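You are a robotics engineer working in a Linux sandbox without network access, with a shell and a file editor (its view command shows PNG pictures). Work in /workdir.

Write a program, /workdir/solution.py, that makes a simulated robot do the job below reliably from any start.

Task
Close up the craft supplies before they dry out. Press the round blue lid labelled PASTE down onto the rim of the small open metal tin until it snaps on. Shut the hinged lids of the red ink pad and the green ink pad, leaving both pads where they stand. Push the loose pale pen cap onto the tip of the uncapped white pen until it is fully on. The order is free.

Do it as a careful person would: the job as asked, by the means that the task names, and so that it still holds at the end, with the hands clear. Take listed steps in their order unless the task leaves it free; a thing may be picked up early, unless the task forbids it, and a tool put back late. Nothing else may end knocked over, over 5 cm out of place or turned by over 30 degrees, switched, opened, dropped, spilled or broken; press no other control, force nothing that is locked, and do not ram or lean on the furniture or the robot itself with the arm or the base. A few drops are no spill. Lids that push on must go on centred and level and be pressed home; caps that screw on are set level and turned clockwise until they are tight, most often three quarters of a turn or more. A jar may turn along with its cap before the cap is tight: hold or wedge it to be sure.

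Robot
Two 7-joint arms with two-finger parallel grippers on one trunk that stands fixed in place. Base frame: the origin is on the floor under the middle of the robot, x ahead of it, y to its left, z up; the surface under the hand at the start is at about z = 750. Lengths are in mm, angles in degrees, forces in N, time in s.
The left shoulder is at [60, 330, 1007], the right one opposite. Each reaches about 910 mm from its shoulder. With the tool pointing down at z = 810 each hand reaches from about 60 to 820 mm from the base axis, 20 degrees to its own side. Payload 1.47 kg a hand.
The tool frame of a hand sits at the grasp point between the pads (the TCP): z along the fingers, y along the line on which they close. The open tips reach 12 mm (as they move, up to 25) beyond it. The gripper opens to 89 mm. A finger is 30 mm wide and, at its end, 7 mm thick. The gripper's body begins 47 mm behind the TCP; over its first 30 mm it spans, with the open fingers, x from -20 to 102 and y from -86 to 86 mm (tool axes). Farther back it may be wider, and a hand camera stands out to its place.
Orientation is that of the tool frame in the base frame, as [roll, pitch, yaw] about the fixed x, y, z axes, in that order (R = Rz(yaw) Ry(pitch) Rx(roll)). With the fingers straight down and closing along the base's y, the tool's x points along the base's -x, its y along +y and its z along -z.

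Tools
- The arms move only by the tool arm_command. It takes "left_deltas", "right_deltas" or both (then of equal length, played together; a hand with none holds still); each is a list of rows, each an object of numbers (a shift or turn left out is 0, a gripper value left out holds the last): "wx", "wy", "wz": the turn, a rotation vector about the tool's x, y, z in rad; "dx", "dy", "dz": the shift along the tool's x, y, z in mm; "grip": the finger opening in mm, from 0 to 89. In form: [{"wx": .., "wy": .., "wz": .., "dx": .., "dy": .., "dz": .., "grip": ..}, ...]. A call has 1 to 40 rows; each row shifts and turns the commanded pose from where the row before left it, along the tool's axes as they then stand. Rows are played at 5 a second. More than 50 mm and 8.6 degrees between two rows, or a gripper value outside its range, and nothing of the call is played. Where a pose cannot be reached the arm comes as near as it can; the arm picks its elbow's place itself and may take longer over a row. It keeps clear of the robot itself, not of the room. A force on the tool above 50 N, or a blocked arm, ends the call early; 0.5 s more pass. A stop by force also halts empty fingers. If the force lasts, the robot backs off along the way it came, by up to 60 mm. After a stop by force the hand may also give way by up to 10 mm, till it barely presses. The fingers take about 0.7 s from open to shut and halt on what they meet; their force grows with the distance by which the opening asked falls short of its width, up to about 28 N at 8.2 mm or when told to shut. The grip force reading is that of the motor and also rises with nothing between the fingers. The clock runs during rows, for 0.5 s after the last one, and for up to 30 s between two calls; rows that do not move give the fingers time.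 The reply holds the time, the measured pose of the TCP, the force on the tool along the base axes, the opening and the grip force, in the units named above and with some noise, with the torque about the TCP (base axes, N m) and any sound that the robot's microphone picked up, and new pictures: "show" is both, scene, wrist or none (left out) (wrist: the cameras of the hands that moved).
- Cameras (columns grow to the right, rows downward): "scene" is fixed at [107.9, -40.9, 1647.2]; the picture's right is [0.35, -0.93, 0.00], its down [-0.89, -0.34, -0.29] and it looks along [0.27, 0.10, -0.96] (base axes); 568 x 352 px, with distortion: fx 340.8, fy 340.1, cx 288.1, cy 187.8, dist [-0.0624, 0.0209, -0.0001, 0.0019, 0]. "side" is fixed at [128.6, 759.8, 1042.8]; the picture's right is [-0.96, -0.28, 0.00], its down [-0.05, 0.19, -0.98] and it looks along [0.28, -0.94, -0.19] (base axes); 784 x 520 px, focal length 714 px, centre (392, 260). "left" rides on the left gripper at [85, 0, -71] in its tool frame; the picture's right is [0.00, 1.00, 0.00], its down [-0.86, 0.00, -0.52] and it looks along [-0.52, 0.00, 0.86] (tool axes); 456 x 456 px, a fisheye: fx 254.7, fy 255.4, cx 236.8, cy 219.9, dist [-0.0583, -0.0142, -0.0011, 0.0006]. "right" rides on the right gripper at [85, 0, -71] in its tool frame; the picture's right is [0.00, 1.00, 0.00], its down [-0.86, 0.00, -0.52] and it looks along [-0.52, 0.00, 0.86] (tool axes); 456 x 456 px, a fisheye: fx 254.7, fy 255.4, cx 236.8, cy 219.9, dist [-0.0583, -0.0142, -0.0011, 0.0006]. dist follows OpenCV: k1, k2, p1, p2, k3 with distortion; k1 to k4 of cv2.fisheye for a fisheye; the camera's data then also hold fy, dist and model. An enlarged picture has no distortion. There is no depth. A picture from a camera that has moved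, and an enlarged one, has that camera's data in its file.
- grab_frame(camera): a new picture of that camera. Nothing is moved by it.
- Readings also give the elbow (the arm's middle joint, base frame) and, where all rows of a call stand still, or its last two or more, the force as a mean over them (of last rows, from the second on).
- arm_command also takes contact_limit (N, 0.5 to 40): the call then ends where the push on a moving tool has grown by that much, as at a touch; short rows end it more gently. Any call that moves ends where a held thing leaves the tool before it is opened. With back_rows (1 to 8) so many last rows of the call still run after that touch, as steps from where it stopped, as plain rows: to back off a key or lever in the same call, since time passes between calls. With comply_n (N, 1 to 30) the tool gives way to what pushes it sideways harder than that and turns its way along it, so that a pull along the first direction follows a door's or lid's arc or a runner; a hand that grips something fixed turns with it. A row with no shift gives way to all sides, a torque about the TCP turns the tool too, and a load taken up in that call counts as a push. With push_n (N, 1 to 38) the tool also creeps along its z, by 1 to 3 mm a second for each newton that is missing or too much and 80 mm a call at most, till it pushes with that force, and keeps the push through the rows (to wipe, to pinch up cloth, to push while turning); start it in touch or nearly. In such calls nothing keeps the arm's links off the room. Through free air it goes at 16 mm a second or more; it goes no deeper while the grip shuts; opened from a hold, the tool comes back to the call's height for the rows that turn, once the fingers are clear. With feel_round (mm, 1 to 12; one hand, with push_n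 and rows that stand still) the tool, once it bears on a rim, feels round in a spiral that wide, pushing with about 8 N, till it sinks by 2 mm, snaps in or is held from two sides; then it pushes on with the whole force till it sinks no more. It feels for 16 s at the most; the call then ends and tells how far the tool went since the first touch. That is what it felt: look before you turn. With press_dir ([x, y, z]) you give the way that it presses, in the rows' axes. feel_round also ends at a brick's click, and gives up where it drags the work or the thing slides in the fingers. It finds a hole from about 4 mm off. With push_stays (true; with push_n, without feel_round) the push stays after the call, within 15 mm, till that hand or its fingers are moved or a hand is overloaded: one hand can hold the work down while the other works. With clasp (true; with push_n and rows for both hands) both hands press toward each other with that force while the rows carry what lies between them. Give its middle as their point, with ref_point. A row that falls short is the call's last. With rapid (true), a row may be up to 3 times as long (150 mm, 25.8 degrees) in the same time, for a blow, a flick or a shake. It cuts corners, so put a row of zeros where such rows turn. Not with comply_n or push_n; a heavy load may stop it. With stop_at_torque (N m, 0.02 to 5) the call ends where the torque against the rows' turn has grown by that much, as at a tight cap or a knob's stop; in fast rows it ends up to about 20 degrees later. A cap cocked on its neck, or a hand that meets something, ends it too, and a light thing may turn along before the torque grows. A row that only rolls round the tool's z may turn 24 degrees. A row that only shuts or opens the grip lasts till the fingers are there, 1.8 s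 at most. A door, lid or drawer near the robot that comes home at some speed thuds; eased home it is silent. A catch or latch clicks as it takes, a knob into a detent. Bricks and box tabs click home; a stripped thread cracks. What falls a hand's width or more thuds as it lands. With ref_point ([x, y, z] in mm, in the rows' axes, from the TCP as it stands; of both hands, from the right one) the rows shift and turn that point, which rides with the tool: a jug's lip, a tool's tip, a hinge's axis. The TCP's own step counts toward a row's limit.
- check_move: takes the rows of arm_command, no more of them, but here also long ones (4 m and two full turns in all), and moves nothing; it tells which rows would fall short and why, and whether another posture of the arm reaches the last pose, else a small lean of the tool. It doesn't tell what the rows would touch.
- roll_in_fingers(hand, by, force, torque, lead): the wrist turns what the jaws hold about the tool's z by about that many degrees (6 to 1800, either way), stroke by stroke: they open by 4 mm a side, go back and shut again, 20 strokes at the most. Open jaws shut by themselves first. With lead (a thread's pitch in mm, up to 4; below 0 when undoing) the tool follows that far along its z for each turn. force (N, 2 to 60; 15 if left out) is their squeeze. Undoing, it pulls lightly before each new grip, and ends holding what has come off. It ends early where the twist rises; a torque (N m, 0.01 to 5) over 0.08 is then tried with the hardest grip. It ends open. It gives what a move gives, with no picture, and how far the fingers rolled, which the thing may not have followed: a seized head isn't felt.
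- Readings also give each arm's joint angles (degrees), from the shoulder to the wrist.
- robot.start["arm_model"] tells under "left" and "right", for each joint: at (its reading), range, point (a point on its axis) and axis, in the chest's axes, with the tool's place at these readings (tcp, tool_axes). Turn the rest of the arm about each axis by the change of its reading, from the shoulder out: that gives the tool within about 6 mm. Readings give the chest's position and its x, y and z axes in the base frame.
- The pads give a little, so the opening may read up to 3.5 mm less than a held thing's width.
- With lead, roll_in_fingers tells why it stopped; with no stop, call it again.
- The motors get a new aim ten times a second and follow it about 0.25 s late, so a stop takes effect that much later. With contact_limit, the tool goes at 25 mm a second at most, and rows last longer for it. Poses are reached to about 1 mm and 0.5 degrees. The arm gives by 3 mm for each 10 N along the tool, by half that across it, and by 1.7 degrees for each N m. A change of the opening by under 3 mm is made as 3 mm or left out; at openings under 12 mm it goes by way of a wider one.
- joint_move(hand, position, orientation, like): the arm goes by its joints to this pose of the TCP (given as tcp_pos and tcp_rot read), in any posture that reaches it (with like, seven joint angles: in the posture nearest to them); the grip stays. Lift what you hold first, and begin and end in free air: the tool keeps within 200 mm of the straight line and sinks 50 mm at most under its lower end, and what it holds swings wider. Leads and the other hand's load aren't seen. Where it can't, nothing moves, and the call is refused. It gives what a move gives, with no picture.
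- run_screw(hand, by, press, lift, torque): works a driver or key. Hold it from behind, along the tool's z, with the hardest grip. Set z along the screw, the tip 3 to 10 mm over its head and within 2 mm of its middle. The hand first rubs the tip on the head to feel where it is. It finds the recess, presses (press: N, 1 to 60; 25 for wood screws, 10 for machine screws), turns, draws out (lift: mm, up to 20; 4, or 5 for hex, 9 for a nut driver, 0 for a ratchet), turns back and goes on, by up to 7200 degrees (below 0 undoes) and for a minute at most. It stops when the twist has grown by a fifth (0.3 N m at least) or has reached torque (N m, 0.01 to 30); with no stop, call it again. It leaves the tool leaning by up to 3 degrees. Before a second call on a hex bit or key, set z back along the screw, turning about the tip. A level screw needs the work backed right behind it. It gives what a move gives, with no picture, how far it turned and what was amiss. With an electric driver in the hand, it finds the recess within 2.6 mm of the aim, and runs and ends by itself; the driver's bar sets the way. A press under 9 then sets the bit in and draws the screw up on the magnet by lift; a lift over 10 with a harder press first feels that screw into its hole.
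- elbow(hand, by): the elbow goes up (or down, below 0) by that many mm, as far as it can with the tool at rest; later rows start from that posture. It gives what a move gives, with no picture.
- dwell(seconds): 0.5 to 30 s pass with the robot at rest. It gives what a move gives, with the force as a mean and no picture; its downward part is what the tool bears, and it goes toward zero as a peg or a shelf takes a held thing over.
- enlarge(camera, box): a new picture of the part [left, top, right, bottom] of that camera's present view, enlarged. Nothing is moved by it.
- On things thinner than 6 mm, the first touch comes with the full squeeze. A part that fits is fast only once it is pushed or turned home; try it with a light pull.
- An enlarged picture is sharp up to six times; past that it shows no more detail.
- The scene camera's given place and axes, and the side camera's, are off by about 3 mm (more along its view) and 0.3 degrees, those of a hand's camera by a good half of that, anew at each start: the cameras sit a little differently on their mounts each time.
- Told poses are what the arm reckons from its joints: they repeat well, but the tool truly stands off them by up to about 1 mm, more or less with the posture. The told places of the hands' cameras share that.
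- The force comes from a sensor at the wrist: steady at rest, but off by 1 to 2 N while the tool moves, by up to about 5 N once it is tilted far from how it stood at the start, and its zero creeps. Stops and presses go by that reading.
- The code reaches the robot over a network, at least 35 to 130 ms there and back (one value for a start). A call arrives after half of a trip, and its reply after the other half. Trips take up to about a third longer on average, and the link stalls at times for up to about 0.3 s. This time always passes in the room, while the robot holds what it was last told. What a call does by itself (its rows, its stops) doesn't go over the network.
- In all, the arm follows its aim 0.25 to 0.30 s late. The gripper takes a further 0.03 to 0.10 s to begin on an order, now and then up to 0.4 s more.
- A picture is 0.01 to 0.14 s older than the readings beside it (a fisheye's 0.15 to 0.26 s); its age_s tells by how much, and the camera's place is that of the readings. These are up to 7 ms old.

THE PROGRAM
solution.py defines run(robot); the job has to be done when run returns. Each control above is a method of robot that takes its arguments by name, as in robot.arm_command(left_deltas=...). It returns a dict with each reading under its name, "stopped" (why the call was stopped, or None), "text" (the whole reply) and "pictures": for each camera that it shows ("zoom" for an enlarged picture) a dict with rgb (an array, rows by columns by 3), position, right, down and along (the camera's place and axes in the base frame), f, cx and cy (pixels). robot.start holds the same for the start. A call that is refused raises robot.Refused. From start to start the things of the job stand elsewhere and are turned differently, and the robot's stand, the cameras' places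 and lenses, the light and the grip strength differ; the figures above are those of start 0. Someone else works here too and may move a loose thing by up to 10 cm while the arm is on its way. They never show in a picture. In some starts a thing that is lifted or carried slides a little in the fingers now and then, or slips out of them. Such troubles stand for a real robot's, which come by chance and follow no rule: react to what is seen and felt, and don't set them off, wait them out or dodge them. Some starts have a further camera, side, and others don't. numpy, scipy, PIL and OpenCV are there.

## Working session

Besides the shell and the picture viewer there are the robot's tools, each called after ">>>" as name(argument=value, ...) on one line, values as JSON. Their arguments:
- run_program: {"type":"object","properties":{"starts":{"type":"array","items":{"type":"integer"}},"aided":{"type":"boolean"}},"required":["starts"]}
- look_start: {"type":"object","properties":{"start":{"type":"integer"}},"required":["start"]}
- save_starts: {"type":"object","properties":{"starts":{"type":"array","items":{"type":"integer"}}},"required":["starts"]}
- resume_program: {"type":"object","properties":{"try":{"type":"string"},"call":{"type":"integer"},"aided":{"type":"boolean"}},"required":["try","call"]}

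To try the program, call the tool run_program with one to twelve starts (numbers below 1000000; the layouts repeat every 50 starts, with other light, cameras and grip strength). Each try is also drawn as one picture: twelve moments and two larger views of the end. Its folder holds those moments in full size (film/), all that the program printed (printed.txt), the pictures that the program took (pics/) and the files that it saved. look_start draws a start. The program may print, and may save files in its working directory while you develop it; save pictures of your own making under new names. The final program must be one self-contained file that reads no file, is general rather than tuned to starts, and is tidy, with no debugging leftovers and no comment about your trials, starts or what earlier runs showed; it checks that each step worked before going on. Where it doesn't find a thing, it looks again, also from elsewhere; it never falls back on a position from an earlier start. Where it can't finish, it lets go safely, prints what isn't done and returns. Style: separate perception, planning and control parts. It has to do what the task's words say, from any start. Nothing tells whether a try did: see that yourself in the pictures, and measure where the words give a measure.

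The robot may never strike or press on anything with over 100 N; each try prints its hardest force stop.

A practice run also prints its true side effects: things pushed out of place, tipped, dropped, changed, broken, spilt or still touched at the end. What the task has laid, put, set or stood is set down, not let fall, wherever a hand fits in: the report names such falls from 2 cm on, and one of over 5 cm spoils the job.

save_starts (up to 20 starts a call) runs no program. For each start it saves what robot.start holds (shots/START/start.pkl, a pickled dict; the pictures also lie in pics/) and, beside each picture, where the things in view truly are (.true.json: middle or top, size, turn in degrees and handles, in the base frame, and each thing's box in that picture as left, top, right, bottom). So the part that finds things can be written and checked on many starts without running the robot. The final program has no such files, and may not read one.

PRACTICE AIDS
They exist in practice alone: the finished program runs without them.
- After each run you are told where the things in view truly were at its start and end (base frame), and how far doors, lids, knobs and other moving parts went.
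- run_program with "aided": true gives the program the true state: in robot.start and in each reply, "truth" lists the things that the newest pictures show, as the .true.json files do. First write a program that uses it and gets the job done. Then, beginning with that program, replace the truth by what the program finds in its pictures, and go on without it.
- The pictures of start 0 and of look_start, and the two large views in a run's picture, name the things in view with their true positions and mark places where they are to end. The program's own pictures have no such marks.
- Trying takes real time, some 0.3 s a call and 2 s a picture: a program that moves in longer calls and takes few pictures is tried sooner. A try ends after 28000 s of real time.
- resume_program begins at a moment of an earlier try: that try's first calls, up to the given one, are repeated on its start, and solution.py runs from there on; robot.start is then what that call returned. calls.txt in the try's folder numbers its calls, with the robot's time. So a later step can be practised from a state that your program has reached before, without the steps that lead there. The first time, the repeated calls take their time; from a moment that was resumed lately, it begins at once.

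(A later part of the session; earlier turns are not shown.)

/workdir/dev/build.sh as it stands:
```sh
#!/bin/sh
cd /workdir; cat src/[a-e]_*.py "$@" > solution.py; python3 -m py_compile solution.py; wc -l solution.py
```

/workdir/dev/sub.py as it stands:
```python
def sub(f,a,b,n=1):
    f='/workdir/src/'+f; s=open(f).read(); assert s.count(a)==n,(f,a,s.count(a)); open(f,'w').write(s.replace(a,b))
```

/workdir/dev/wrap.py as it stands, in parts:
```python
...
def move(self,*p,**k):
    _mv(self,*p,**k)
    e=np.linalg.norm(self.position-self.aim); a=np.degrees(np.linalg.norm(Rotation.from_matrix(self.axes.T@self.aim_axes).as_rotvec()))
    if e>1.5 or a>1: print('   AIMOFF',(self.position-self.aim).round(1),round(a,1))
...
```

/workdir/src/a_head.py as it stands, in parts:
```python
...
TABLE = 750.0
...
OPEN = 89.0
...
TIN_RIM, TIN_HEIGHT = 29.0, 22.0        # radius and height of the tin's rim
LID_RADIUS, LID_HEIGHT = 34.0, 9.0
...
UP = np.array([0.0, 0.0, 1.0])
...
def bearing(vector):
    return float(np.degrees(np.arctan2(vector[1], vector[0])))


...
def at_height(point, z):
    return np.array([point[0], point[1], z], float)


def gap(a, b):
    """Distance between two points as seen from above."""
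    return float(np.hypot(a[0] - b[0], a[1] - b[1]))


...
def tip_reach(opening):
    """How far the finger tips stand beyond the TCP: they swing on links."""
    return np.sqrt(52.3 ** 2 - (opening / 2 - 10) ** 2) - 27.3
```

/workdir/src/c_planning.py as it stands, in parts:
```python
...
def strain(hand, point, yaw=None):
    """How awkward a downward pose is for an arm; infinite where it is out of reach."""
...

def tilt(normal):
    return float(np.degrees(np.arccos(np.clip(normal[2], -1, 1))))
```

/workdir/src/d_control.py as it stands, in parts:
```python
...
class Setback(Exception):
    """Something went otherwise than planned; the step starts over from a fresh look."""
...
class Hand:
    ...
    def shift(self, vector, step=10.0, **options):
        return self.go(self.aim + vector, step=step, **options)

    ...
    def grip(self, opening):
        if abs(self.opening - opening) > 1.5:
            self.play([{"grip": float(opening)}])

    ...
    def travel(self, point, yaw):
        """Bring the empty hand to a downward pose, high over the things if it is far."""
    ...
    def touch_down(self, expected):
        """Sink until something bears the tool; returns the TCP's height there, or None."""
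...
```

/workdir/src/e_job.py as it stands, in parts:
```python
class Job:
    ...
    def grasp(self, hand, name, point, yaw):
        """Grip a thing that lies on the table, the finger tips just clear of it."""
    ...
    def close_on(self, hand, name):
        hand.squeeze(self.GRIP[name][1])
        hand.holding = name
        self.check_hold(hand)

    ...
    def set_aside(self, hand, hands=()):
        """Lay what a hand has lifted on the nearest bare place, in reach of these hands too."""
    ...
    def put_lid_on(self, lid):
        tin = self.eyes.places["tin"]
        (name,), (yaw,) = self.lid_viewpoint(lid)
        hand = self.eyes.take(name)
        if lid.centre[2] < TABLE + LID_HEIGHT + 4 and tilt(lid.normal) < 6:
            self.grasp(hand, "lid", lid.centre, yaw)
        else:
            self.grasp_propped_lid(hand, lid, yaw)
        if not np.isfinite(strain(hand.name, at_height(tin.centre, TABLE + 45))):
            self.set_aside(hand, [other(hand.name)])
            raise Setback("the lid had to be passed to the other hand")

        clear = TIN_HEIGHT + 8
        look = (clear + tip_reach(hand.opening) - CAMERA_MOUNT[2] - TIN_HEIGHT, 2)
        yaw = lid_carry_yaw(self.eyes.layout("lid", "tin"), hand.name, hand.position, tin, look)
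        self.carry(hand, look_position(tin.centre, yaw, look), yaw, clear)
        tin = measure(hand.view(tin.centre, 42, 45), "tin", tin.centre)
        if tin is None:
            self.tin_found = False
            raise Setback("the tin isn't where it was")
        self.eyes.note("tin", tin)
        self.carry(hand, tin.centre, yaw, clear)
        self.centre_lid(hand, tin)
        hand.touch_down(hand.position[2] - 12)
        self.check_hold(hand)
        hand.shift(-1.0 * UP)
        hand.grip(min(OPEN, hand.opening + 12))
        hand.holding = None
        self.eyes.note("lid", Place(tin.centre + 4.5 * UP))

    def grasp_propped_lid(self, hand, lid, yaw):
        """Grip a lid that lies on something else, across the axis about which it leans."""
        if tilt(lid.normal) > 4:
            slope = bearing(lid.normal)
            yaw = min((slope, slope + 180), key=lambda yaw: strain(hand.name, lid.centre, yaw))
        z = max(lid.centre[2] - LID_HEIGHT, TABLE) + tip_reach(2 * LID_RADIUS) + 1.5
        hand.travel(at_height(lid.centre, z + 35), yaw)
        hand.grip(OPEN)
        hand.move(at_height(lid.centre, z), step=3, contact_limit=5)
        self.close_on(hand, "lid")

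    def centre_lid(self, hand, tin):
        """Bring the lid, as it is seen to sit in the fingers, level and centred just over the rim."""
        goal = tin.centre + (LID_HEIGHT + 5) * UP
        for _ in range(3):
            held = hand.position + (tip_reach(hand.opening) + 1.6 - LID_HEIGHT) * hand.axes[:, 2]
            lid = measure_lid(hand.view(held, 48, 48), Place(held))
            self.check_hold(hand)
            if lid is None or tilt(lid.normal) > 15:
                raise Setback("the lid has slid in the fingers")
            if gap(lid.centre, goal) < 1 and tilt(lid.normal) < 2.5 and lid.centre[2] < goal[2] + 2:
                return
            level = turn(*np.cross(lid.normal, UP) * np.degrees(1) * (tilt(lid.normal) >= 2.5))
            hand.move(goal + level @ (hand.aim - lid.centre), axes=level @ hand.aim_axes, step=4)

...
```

```bash
cd /workdir && cat src/b_perception.py
```

```text
# --------------------------------------------------------------------------------------
# Perception
# --------------------------------------------------------------------------------------

COLOUR = {"red pad": 0, "green pad": 1, "lid": 2}       # the strongest channel
HUE = {"red pad": 355, "green pad": 145, "lid": 212}
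SEEN_AT = {"red pad": 13.0, "green pad": 13.0, "lid": 7.0, "tin": TIN_HEIGHT,
           "pen": 4.5, "cap": 5.0}      # height of the outline over the table
PROFILE = {                             # half outlines: (along the axis, radius)
    "pen": ((-66.5, 0), (-66.3, 2), (-65, 3.7), (-62, 4.4), (23.5, 4.4), (23.6, 4), (51, 4),
            (63.5, 1.3), (63.6, 0)),
    "cap": ((-25, 0), (-25, 3.2), (-23.5, 4.2), (-19, 4.8), (25, 4.8), (25.1, 0)),
    "tin": tuple((TIN_RIM * np.cos(a), TIN_RIM * np.sin(a)) for a in np.linspace(np.pi, 0, 60)),
}
FINGER_EDGES = (                        # silhouette of a finger; y counts from its pad
    ((15, 3.5, 10.3), (15, 6.5, 10.3)), ((-10, 1.05, 12), (10, 1.05, 12)),
    ((-15, 0.35, -15), (-15, 0.35, 7)), ((15, 7.8, 9), (15, 7.8, 3)))


class View:
    """An enlarged picture of a hand camera, with the table's colour scaled to one."""

    def __init__(self, picture, position, axes, mount, opening):
        rgb = picture["rgb"].astype(np.float32) + 4
        grey = rgb.mean(axis=2)
        self.rgb = rgb / np.median(rgb[grey >= np.median(grey)], axis=0)
        self.grey = self.rgb.mean(axis=2)
        self.origin = position + axes @ mount
        self.axes = axes @ CAMERA_AXES
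        self.focal = picture["f"]
        self.middle = np.array([picture["cx"], picture["cy"]]) - 0.5
        rows, columns = (np.indices(grey.shape) - self.middle[::-1, None, None]) / self.focal
        tips = (np.array([15, 0, tip_reach(opening)]) - mount) @ CAMERA_AXES
        between_fingers = (np.abs(columns) < (opening / 2 - 5) / 125) & (rows < 0.55)
        self.clear = (rows < tips[1] / tips[2] - 0.015) | between_fingers

    def project(self, points):
        local = (points - self.origin) @ self.axes
        return self.middle + self.focal * local[..., :2] / np.maximum(local[..., 2:], 1.0)

    def tint(self, name):
        """How much a thing's colour channel outweighs the other two, where the hue is its own."""
        own, total = self.rgb[..., COLOUR[name]], self.rgb.sum(axis=2)
        off_hue = np.abs(wrap(cv2.cvtColor(self.rgb, cv2.COLOR_RGB2HSV)[..., 0] - HUE[name]))
        return (3 * own - total) / (own + total) * np.clip((45 - off_hue) / 15, 0, 1)

    def from_above(self, image, points, step):
        """Resample an image on a level grid; also tell where the table is in sight."""
        pixels = self.project(points).astype(np.float32)
        depth = max((points.mean(axis=(0, 1)) - self.origin) @ self.axes[:, 2], 50.0)
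        blur = 0.4 * step * self.focal / depth
        if blur > 0.5:
            image = blurred(image, blur)
        seen = cv2.remap(self.clear.astype(np.uint8), pixels, None, cv2.INTER_NEAREST) > 0
        return cv2.remap(image, pixels, None, cv2.INTER_LINEAR,
                         borderMode=cv2.BORDER_REPLICATE), seen


def level_grid(centre, yaw, half_length, half_width, step):
    """Points of a level grid whose columns run along the yaw."""
    along, across = (step * np.arange(-int(h / step), int(h / step) + 1)
                     for h in (half_length, half_width))
    return centre + along[None, :, None] * heading(yaw) + across[:, None, None] * heading(yaw + 90)


def blurred(image, sigma):
    return cv2.GaussianBlur(image, (0, 0), sigma)


def correlate(image, kernel):
    return cv2.filter2D(image.astype(np.float32), -1, kernel.astype(np.float32),
                        borderType=cv2.BORDER_CONSTANT)


def is_vivid(logs):
    """Where a picture is too dark or too colourful for the table or a pale thing."""
    return (logs.std(axis=2) > 0.15) | (logs.mean(axis=2) < -0.9)


def peak(values):
    return np.unravel_index(np.argmax(values), values.shape)


def fit_edges(image, outline, guess, reaches):
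    """Fit a model to the steps where the image falls across its outline.

    outline(parameters) gives pixels and their outward normals.  Returns the parameters
    and the share of the outline that lies on such a step.
    """
    for reach in reaches:
        pixels, normals = outline(guess)
        offsets = np.arange(-reach, reach + 0.1, 0.25)
        probes = pixels[:, None] + offsets[None, :, None] * normals[:, None]
        profiles = ndimage.map_coordinates(image, [probes[..., 1], probes[..., 0]],
                                           order=1, mode="nearest")
        falls = -4 * ndimage.gaussian_filter1d(profiles, 4, axis=1, order=1)
        edges = pixels + offsets[falls.argmax(axis=1), None] * normals
        fit = optimize.least_squares(lambda p: ((outline(p)[0] - edges) * normals).sum(axis=1),
                                     guess, loss="cauchy", f_scale=max(0.7, reach / 5))
        guess = fit.x
    return guess, float(np.mean((np.abs(fit.fun) < 1.5) & (falls.max(axis=1) > 0.025)))


def normals_of(pixels, ahead):
    tangents = ahead - pixels
    return tangents[:, ::-1] * (1, -1) / np.linalg.norm(tangents, axis=1, keepdims=True)


def fit_camera_mount(view, opening):
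    """The camera's true place on the hand, from a view given in tool axes; or None."""
    points, ahead = [], []
    for side in (-1, 1):
        for start, end in np.array(FINGER_EDGES, float):
            start, end = ((corner + (0, opening / 2, 0)) * (1, side, 1) for corner in (start, end))
            points.append(np.linspace(start, end, 8))
            ahead.append(points[-1] + 0.02 * side * (end - start))
    points, ahead = np.vstack(points), np.vstack(ahead)

    def outline(shift):
        pixels = view.project(points - shift)
        return pixels, normals_of(pixels, view.project(ahead - shift))

    shift, share = fit_edges(-view.grey, outline, np.zeros(3), (14, 6, 3))
    return CAMERA_MOUNT + shift if share > 0.75 and np.linalg.norm(shift) < 9 else None


@lru_cache(maxsize=None)
def outline_distance(profile, step, margin):
    """Signed distance from a thing's outline, on a grid around it."""
    half = np.array(profile)
    polygon = np.vstack([half, half[::-1] * (1, -1)]).astype(np.float32)
    grid = level_grid(np.zeros(3), 0, *(np.abs(half).max(axis=0) + margin), step)
    return np.array([[-cv2.pointPolygonTest(polygon, (x, y), True) for x, y, _ in row]
                     for row in grid.tolist()], np.float32)


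def turned(kernel, yaw):
    size = int(np.hypot(*kernel.shape)) | 1
    middle = (np.array(kernel.shape[::-1]) - 1) / 2
    matrix = cv2.getRotationMatrix2D(tuple(middle), -yaw, 1)
    matrix[:, 2] += size // 2 - middle
    return cv2.warpAffine(kernel.astype(np.float32), matrix, (size, size))


def shade_likeness(view, name, grid, step):
    """The pale pen and cap show on the pale table by the shade around them."""
    logs, seen = view.from_above(np.log(view.rgb), grid, step)
    vivid = ndimage.binary_opening(is_vivid(logs), iterations=2)
    plain = seen & ~ndimage.binary_dilation(vivid, iterations=2)
    weight = plain[..., None] * np.ones(3, np.float32)
    table = blurred(logs * weight, 15 / step) / blurred(weight + 1e-3, 15 / step)
    detail = (logs - table) * weight
    shade = detail.mean(axis=2)
    energy = shade ** 2 + 4 * detail.var(axis=2) + 0.02 ** 2 + 0.05 * ~plain
    distance = outline_distance(PROFILE[name], step, 12)
    support = distance < 12
    model = blurred(np.where(distance > 0, -np.exp(-distance / 3), np.float32(0.1)), 1 / step)
    model = (model - model[support].mean()) * support
    model /= np.linalg.norm(model)
    yaws = np.arange(0.0, 180, 4 if name == "pen" else 10)
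    maps = [correlate(shade, turned(model, yaw))
            / np.sqrt(correlate(energy, turned(support, yaw)).clip(1e-3)) for yaw in yaws]
    return np.max(maps, axis=0) * seen, yaws[np.argmax(maps, axis=0)]


def rim_likeness(view, grid, step):
    """The tin shows as an even, pale disc with an edge all round."""
    logs, seen = view.from_above(np.log(view.rgb), grid, step)
    shade = logs.mean(axis=2)
    down, right = np.gradient(blurred(shade, 0.5) - blurred(shade, 2.5))
    slope = (right + 1j * down) * seen
    edges = slope ** 2 / (np.abs(slope) ** 2 + 0.02 ** 2)   # squared: the sign doesn't count
    offsets = level_grid(np.zeros(3), 0, 34, 34, step) @ (1, 1j, 0)
    rim = np.exp(-(np.abs(offsets) - TIN_RIM - 0.3) ** 2 + 2j * np.angle(offsets))
    disc = np.abs(offsets) < 22
    likeness = (correlate(edges.real, rim.real) + correlate(edges.imag, rim.imag)) / np.abs(rim).sum()
    flaws = correlate(np.abs(edges) + is_vivid(logs) + 0.5 * ~seen, disc / disc.sum())
    return likeness - flaws, np.zeros(seen.shape)


def coloured_likeness(view, name, grid, step):
    """The lid and the pads show as patches of one colour with none of it around."""
    tint, seen = view.from_above(view.tint(name), grid, step)
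    radius = np.linalg.norm(level_grid(np.zeros(3), 0, 64, 64, step), axis=2)
    if name == "lid":
        inner, outer = (radius > 24) & (radius < 33), (radius > 42) & (radius < 50)
    else:
        inner, outer = radius < 30, (radius > 54) & (radius < 64)
    likeness = correlate((tint > 0.11) & seen, inner / inner.sum() - outer / outer.sum())
    return likeness * seen, np.zeros(seen.shape)


def spot(view, name, around, half):
    """The likeliest places of a thing within a square, best first."""
    step = 1.5
    grid = level_grid(around, 0, half + 80, half + 80, step)
    if name in COLOUR:
        likeness, yaws = coloured_likeness(view, name, grid, step)
    elif name == "tin":
        likeness, yaws = rim_likeness(view, grid, step)
    else:
        likeness, yaws = shade_likeness(view, name, grid, step)
    likeness[np.abs(grid - around)[..., :2].max(axis=2) > half] = 0
    places = []
    while len(places) < 3 and likeness.max() > 0.3:
        best = peak(likeness)
        places.append(Place(grid[best], float(yaws[best]), float(likeness[best])))
        likeness[np.linalg.norm(grid - grid[best], axis=2) < 40] = 0
    return places


def match_outline(view, profile, guess, yaws, slack):
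    """Slide and turn the outline of a pale thing onto the fine edges of a close view."""
    step = 0.25
    distance = outline_distance(profile, step, 1.0)
    weight = np.exp(-(distance / 0.3) ** 2)
    outward = np.dstack(np.gradient(distance, step))
    model = (-outward * weight[..., None] / weight.sum()).astype(np.float32)
    half_length, half_width = np.array(distance.shape[::-1]) // 2 * step + slack
    logs, best = np.log(view.grey), None
    for yaw in yaws:
        grid = level_grid(guess.centre, yaw, half_length, half_width, step)
        image, seen = view.from_above(logs, grid, step)
        fine = blurred(image, 0.3 / step) - 0.6 * blurred(image, 1.2 / step)
        slope = np.dstack(np.gradient(fine, step)) * seen[..., None]
        slope /= np.sqrt((slope ** 2).sum(axis=2, keepdims=True) + 0.04 ** 2)
        scores = cv2.matchTemplate(slope.astype(np.float32), model, cv2.TM_CCORR)
        row, column = peak(scores)
        if best is None or scores[row, column] > best.score:
            best = Place(grid[row + len(model) // 2, column + model.shape[1] // 2],
                         float(wrap(yaw)), float(scores[row, column]))
    return best


def lies_free(view, name, place):
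    """Whether a pale thing is in sight with bare table around it, unlike the edge of something else."""
    distance = outline_distance(PROFILE[name], 1.0, 12)
    grid = level_grid(place.centre, place.yaw, *(np.array(distance.shape[::-1]) // 2), 1.0)
    logs, seen = view.from_above(np.log(view.rgb), grid, 1.0)
    return (is_vivid(logs) | ~seen)[distance < 12].mean() < 0.15


def measure_pen(view, guess, capped_yaw=None):
    """The bare pen or, given the way it last pointed, the pen with or without its cap."""
    near = np.arange(-4, 4.1, 1)
    found = match_outline(view, PROFILE["pen"], guess, guess.yaw + np.r_[near, near + 180], 16)
    found = match_outline(view, PROFILE["pen"], found, found.yaw + near / 5, 2)
    if capped_yaw is not None and found.score > 0.4:
        yaw = wrap(found.yaw + 180 * (abs(wrap(found.yaw - capped_yaw)) > 90))
        capped = measure_overlap(view, replace(found, yaw=yaw))
        if capped:
            return capped
    return found if found.score > 0.5 else None


def measure_overlap(view, pen):
    """The pen with its cap over the tip, or None if it is bare.

    A dark ring marks the pen's tail, and its cream colour ends at the grey cap's mouth.
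    """
    step = 0.25
    grid = level_grid(at_height(pen.centre, TABLE + 8), pen.yaw, 120, 2, step)
    logs = view.from_above(np.log(view.rgb), grid, step)[0].mean(axis=0)
    along = (grid[0] - pen.centre) @ heading(pen.yaw)
    shade = logs.mean(axis=1)
    warmth = ndimage.uniform_filter1d(logs[:, 0] - logs[:, 2], 16)
    dip = (np.minimum(np.roll(shade, 6), np.roll(shade, -6)) - shade) * (np.abs(along + 65) < 35)
    middle = along[dip.argmax()] + PEN_RING
    overlaps = PEN_HALF - (along - middle)
    cooling = (np.roll(warmth, 10) - np.roll(warmth, -10)) * (overlaps > 0) * (overlaps < CAP_HOME + 4)
    overlap = overlaps[cooling.argmax()]
    if dip.max() < 0.08 or cooling.max() < 0.018 or overlap < 10:
        return None
    return replace(pen, centre=pen.along(middle), overlap=float(overlap))


def faces_with_bore(view, cap):
    """Whether the cap's end toward the camera is its mouth, where the barrel ends in a sharp step."""
    grid = level_grid(cap.along(-CAP_HALF + 2), cap.yaw, 10, 1.5, 0.25)
    shade = view.from_above(np.log(view.grey), grid, 0.25)[0].mean(axis=0)
    return (shade[4:] - shade[:-4]).max() > 0.41


def find_slit(view, guess):
    """The middle of the thin dark slit between the cap's barrel and its clip, or None."""
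    grid = level_grid(guess.centre, guess.yaw, 30, 9, 0.25)
    shade = view.from_above(np.log(view.grey), grid, 0.25)[0]
    furrow = np.minimum(shade[8:], shade[:-8]) - shade[4:-4]
    slit = np.pad(np.ones(104), 12, constant_values=-1)[None] / 104
    likeness = correlate(furrow.clip(0, 0.6), slit)
    return grid[4:-4][peak(likeness)] if likeness.max() > 0.3 else None


def measure_cap(view, guess):
    """The cap, seen along its axis.  It mostly rests on its clip, which then shows beside it."""
    away = guess.yaw + 180 * (heading(guess.yaw) @ (guess.centre - view.origin) < 0)
    found = match_outline(view, PROFILE["cap"], guess, away + np.arange(-9, 10), 8)
    slit = find_slit(view, replace(guess, yaw=found.yaw))
    if found.score < (0.5 if slit is None else 0.25):
        return None
    if slit is not None:
        left = heading(found.yaw + 90)
        side = np.sign((slit - guess.centre) @ left)
        found = replace(found, centre=slit - (CAP_RADIUS + 0.5) * side * left, clip=side)
    if faces_with_bore(view, found):
        found = replace(found, yaw=wrap(found.yaw + 180), clip=-found.clip)
    return found if slit is None else replace(found, centre=found.along(2.7))


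def circle(count=90):
    angles = np.linspace(0, 2 * np.pi, count, endpoint=False)
    return np.stack([np.cos(angles), np.sin(angles), 0 * angles], axis=1)


def measure_tin(view, guess):
    """The tin, by the thin rim at which its smooth paste ends."""
    guess, ring = match_outline(view, PROFILE["tin"], guess, [0], 6), circle()
    outside = cv2.fillConvexPoly(np.ones(view.grey.shape, np.uint8),
                                 view.project(guess.centre + 25 * ring).astype(np.int32), 0)
    nearest = ndimage.distance_transform_edt(outside, return_distances=False, return_indices=True)
    paste = blurred(view.grey, 2)[tuple(nearest)]
    image = -np.minimum(np.abs(np.log(view.grey / paste)), 0.25) * 2

    def outline(shift):
        pixels = view.project(guess.centre + (*shift[:2], 0) + (TIN_RIM - 0.2 + shift[2]) * ring)
        return pixels, normals_of(pixels, np.roll(pixels, 1, axis=0))

    shift, share = fit_edges(image, outline, np.zeros(3), (5, 3))
    found = Place(guess.centre + (*shift[:2], 0), 0.0, share)
    return found if share > 0.55 and abs(shift[2]) < 1.2 else None


def measure_lid(view, guess):
    """The middle of the lid's top and its axis, from its blue patch.

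    The lid's wall belongs to that patch only where it isn't seen at a grazing angle.
    """
    ring = circle()
    rays = view.origin - guess.centre - LID_RADIUS * ring
    wall_seen = (rays * ring).sum(axis=1) > 0.35 * np.linalg.norm(rays, axis=1)
    edge = np.where(wall_seen[:, None], LID_RADIUS * ring - LID_HEIGHT * UP,
                    (LID_RADIUS - 0.2) * ring - 0.9 * UP)
    ahead = edge + 0.1 * np.cross(ring, UP)

    def outline(pose):
        tilt = turn(*pose[3:], 0).T if len(pose) > 3 else np.eye(3)
        pixels = view.project(pose[:3] + edge @ tilt)
        return pixels, normals_of(pixels, view.project(pose[:3] + ahead @ tilt))

    blue = view.tint("lid")
    pose, _ = fit_edges(blue, outline, guess.centre, (45, 20))
    pose, share = fit_edges(blue, outline, np.r_[pose, 0, 0], (20, 8, 3))
    return Place(pose[:3], 0.0, share, normal=turn(*pose[3:], 0)[:, 2]) if share > 0.6 else None


def box_corners(low, high):
    return np.array([(x, y, z) for x in (low[0], high[0]) for y in (low[1], high[1])
                     for z in (low[2], high[2])], float)


def draw_pad(view, pose, shape):
    """Paint a pad as the view would show it at half size: 1 case, 2 felt, 3 label."""
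    x, y, yaw, opening = pose
    depth, width = PAD_DEPTH / 2, PAD_WIDTH / 2
    hinge = np.array([depth, 0, PAD_HINGE_HEIGHT])
    swing, spin = turn(0, opening, 0), turn(0, 0, yaw)
    lid = box_corners((-PAD_DEPTH, -width, 0), (0, width, PAD_LID_THICKNESS))
    parts = [box_corners((-depth, -width, 0), (depth, width, PAD_HINGE_HEIGHT)),
             box_corners((-23, -35, PAD_HINGE_HEIGHT), (23, 35, SEEN_AT["red pad"])),
             hinge + lid @ swing.T]
    if ((view.origin - (x, y, TABLE)) @ spin - hinge) @ swing[:, 2] > PAD_LID_THICKNESS:
        parts.append(parts[2][1::2])
    canvas = np.zeros(shape, np.uint8)
    for corners, paint in zip(parts, (1, 2, 1, 3)):
        pixels = (view.project(corners @ spin.T + (x, y, TABLE)) - 0.5) / 2
        cv2.fillConvexPoly(canvas, cv2.convexHull((pixels * 16).astype(np.int32)), paint, shift=4)
    return canvas


def measure_pad(view, name, guess):
    """A pad's place and the angle of its lid, by painting a pad over the picture."""
    tint = view.tint(name)
    felt, label = np.clip((tint - 0.1) / 0.15, 0, 1), np.clip((tint - 0.03) / 0.08, 0, 1)
    case = np.clip((0.55 - view.grey) / 0.15, 0, 1) * (1 - felt)
    worth = np.dstack([0 * case, 2 * case - 1, 2 * felt - 1, 1.9 * label - 1]) * view.clear[..., None]
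    worth = cv2.resize(worth, None, fx=0.5, fy=0.5, interpolation=cv2.INTER_AREA)

    def gain(pose):
        canvas = draw_pad(view, pose, worth.shape[:2])
        return np.take_along_axis(worth, canvas[..., None], axis=2).sum()

    def climb(pose, sizes):
        best = gain(pose)
        for size in sizes:
            moves = np.vstack([np.diag([1.0, 1, 1, 3]), -np.diag([1.0, 1, 1, 3])]) * size
            while True:
                tries = [np.r_[p[:3], np.clip(p[3], 0, 130)] for p in pose + moves]
                gains = [gain(p) for p in tries]
                if max(gains) <= best:
                    break
                pose, best = tries[int(np.argmax(gains))], max(gains)
        return best, pose

    rough = [climb(np.array([*guess.centre[:2], yaw, opening]), (6,))
             for yaw in range(0, 360, 45) for opening in (0, 90)]
    rough.sort(key=lambda fit: -fit[0])
    best, pose = max((climb(pose, (3, 1, 0.4)) for _, pose in rough[:4]), key=lambda fit: fit[0])
    share = best / max(np.count_nonzero(draw_pad(view, pose, worth.shape[:2])), 1)
    found = Place(at_height(pose, guess.centre[2]), wrap(pose[2]), share, opening=pose[3])
    return found if share > 0.45 else None


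def measure(view, name, expected, capped_yaw=None):
    """The exact place of a thing that a close view shows near where it is expected, or None."""
    for guess in spot(view, name, expected, 45)[:2]:
        if name in PADS:
            found = measure_pad(view, name, guess)
        elif name == "pen":
            found = measure_pen(view, guess, capped_yaw)
        else:
            found = {"lid": measure_lid, "tin": measure_tin, "cap": measure_cap}[name](view, guess)
        if found and (name not in ("pen", "cap") or lies_free(view, name, found)):
            return found
    return None


def find_clutter(view, grid, step):
    """Where the table isn't bare: edges, colours and dark patches; and where it is in sight."""
    logs, seen = view.from_above(np.log(view.rgb), grid, step)
    logs = blurred(logs, 0.7)
    shade = logs.mean(axis=2)
    bend = np.abs(blurred(shade, 3.5 / step) - shade)
    return (bend > 0.022) | (logs.std(axis=2) > 0.07) | (shade < -0.75), seen
```

```bash
cd /workdir && cp -r src /tmp/src_bak_032 && cat > /tmp/ed.py <<'EOF'
exec(open('/workdir/dev/sub.py').read())
sub('e_job.py', '''        if lid.centre[2] < TABLE + LID_HEIGHT + 4 and tilt(lid.normal) < 6:
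            self.grasp(hand, "lid", lid.centre, yaw)
        else:
            self.grasp_propped_lid(hand, lid, yaw)
        if not np.isfinite''', '''        if lid.centre[2] > TABLE + LID_HEIGHT + 4 or tilt(lid.normal) > 6:
            self.grasp_propped_lid(hand, lid, yaw)
            self.set_aside(hand, [hand.name])
            raise Setback("the lid had to be laid flat first")
        self.grasp(hand, "lid", lid.centre, yaw)
        if not np.isfinite''')
sub('e_job.py', '''        """Grip a lid that lies on something else, across the axis about which it leans."""
        if tilt(lid.normal) > 4:
            slope = bearing(lid.normal)
            yaw = min((slope, slope + 180), key=lambda yaw: strain(hand.name, lid.centre, yaw))
        z = max(lid.centre[2] - LID_HEIGHT, TABLE) + tip_reach(2 * LID_RADIUS) + 1.5
        hand.travel(at_height(lid.centre, z + 35), yaw)
        hand.grip(OPEN)
        hand.move(at_height(lid.centre, z), step=3, contact_limit=5)
        self.close_on(hand, "lid")
''', '''        """Grip a lid that lies on something else, the finger tips level with its lowest edge."""
        opening, width, height = self.GRIP["lid"]
        slope = lid_slope(lid, self.eyes.places["tin"])
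        if slope is not None:
            yaw = min((slope, slope + 180), key=lambda yaw: strain(hand.name, lid.centre, yaw))
        floor = lowest_edge(lid) + tip_reach(opening)
        hand.travel(at_height(lid.centre, floor + 55), yaw)
        hand.grip(opening)
        z = max(hand.touch_down(floor) or floor, floor)
        hand.move(at_height(lid.centre, z + tip_reach(width) - tip_reach(opening) + height))
        self.close_on(hand, "lid")
''')
sub('e_job.py', '''            if lid is None or tilt(lid.normal) > 15:
                raise''', '''            if lid is None or tilt(lid.normal) > 15:
                hand.shift(15 * UP)
                raise''')
sub('c_planning.py', '''def tilt(normal):''', '''def lid_slope(lid, tin):
    """The bearing in which a propped lid slopes or may tip, or None; fingers go to both sides of it."""
    if 6 < gap(lid.centre, tin.centre) < LID_RADIUS + TIN_RIM + 3:
        return bearing(lid.centre - tin.centre)
    return bearing(lid.normal) if tilt(lid.normal) > 4 else None


def lowest_edge(lid):
    drop = LID_HEIGHT + LID_RADIUS * np.sin(np.radians(max(tilt(lid.normal) - 3, 0)))
    return max(lid.centre[2] - drop, TABLE)


def tilt(normal):''')
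EOF
python3 /tmp/ed.py && dev/build.sh dev/wrap.py dev/e36.py && ls runs | tail -20 && cat dev/h.py | head -40
```

```text
1627 solution.py
029_start69
030_start1
030_start10
030_start13
030_start18
030_start3
030_start5
031_start1
031_start10
031_start13
031_start17
031_start18
031_start36
031_start39
031_start5
032_start55
032_start63
032_start66
032_start72
032_start79
import sys,time; sys.path.insert(0,'/workdir/dev')
from ds import *
import glob
for f in sorted(glob.glob('/workdir/src/[a-c]_*.py')): exec(compile(open(f).read(),f,'exec'))
np.set_printoptions(precision=2,suppress=True,linewidth=200)
_m={}
def mount(i,h):
    if (i,h) not in _m:
        z=data(i)[1]['fingers_'+h]; _m[i,h]=fit_camera_mount(View(z,np.zeros(3),np.eye(3),CAMERA_MOUNT,z['w']),z['w'])
    return _m[i,h]
def view(i,tag):
    z=data(i)[1][tag]; return View(z,*z['tcp'],mount(i,z['hand']),z['w'])
exec(open('/workdir/dev/tab.py').read())
def truth(i):
    _,tin,off=[v for v in TAB.values() if v[0]==i][0]; o=np.array(off+[0.])
    return {'tin':np.array(tin+[772.]),'lid':o+[470,-70,759],'pen':o+[446,7.3,754.5],'cap':o+[371,-145,755],'red pad':o+[440,200,763],'green pad':o+[440,-240,763]}
```

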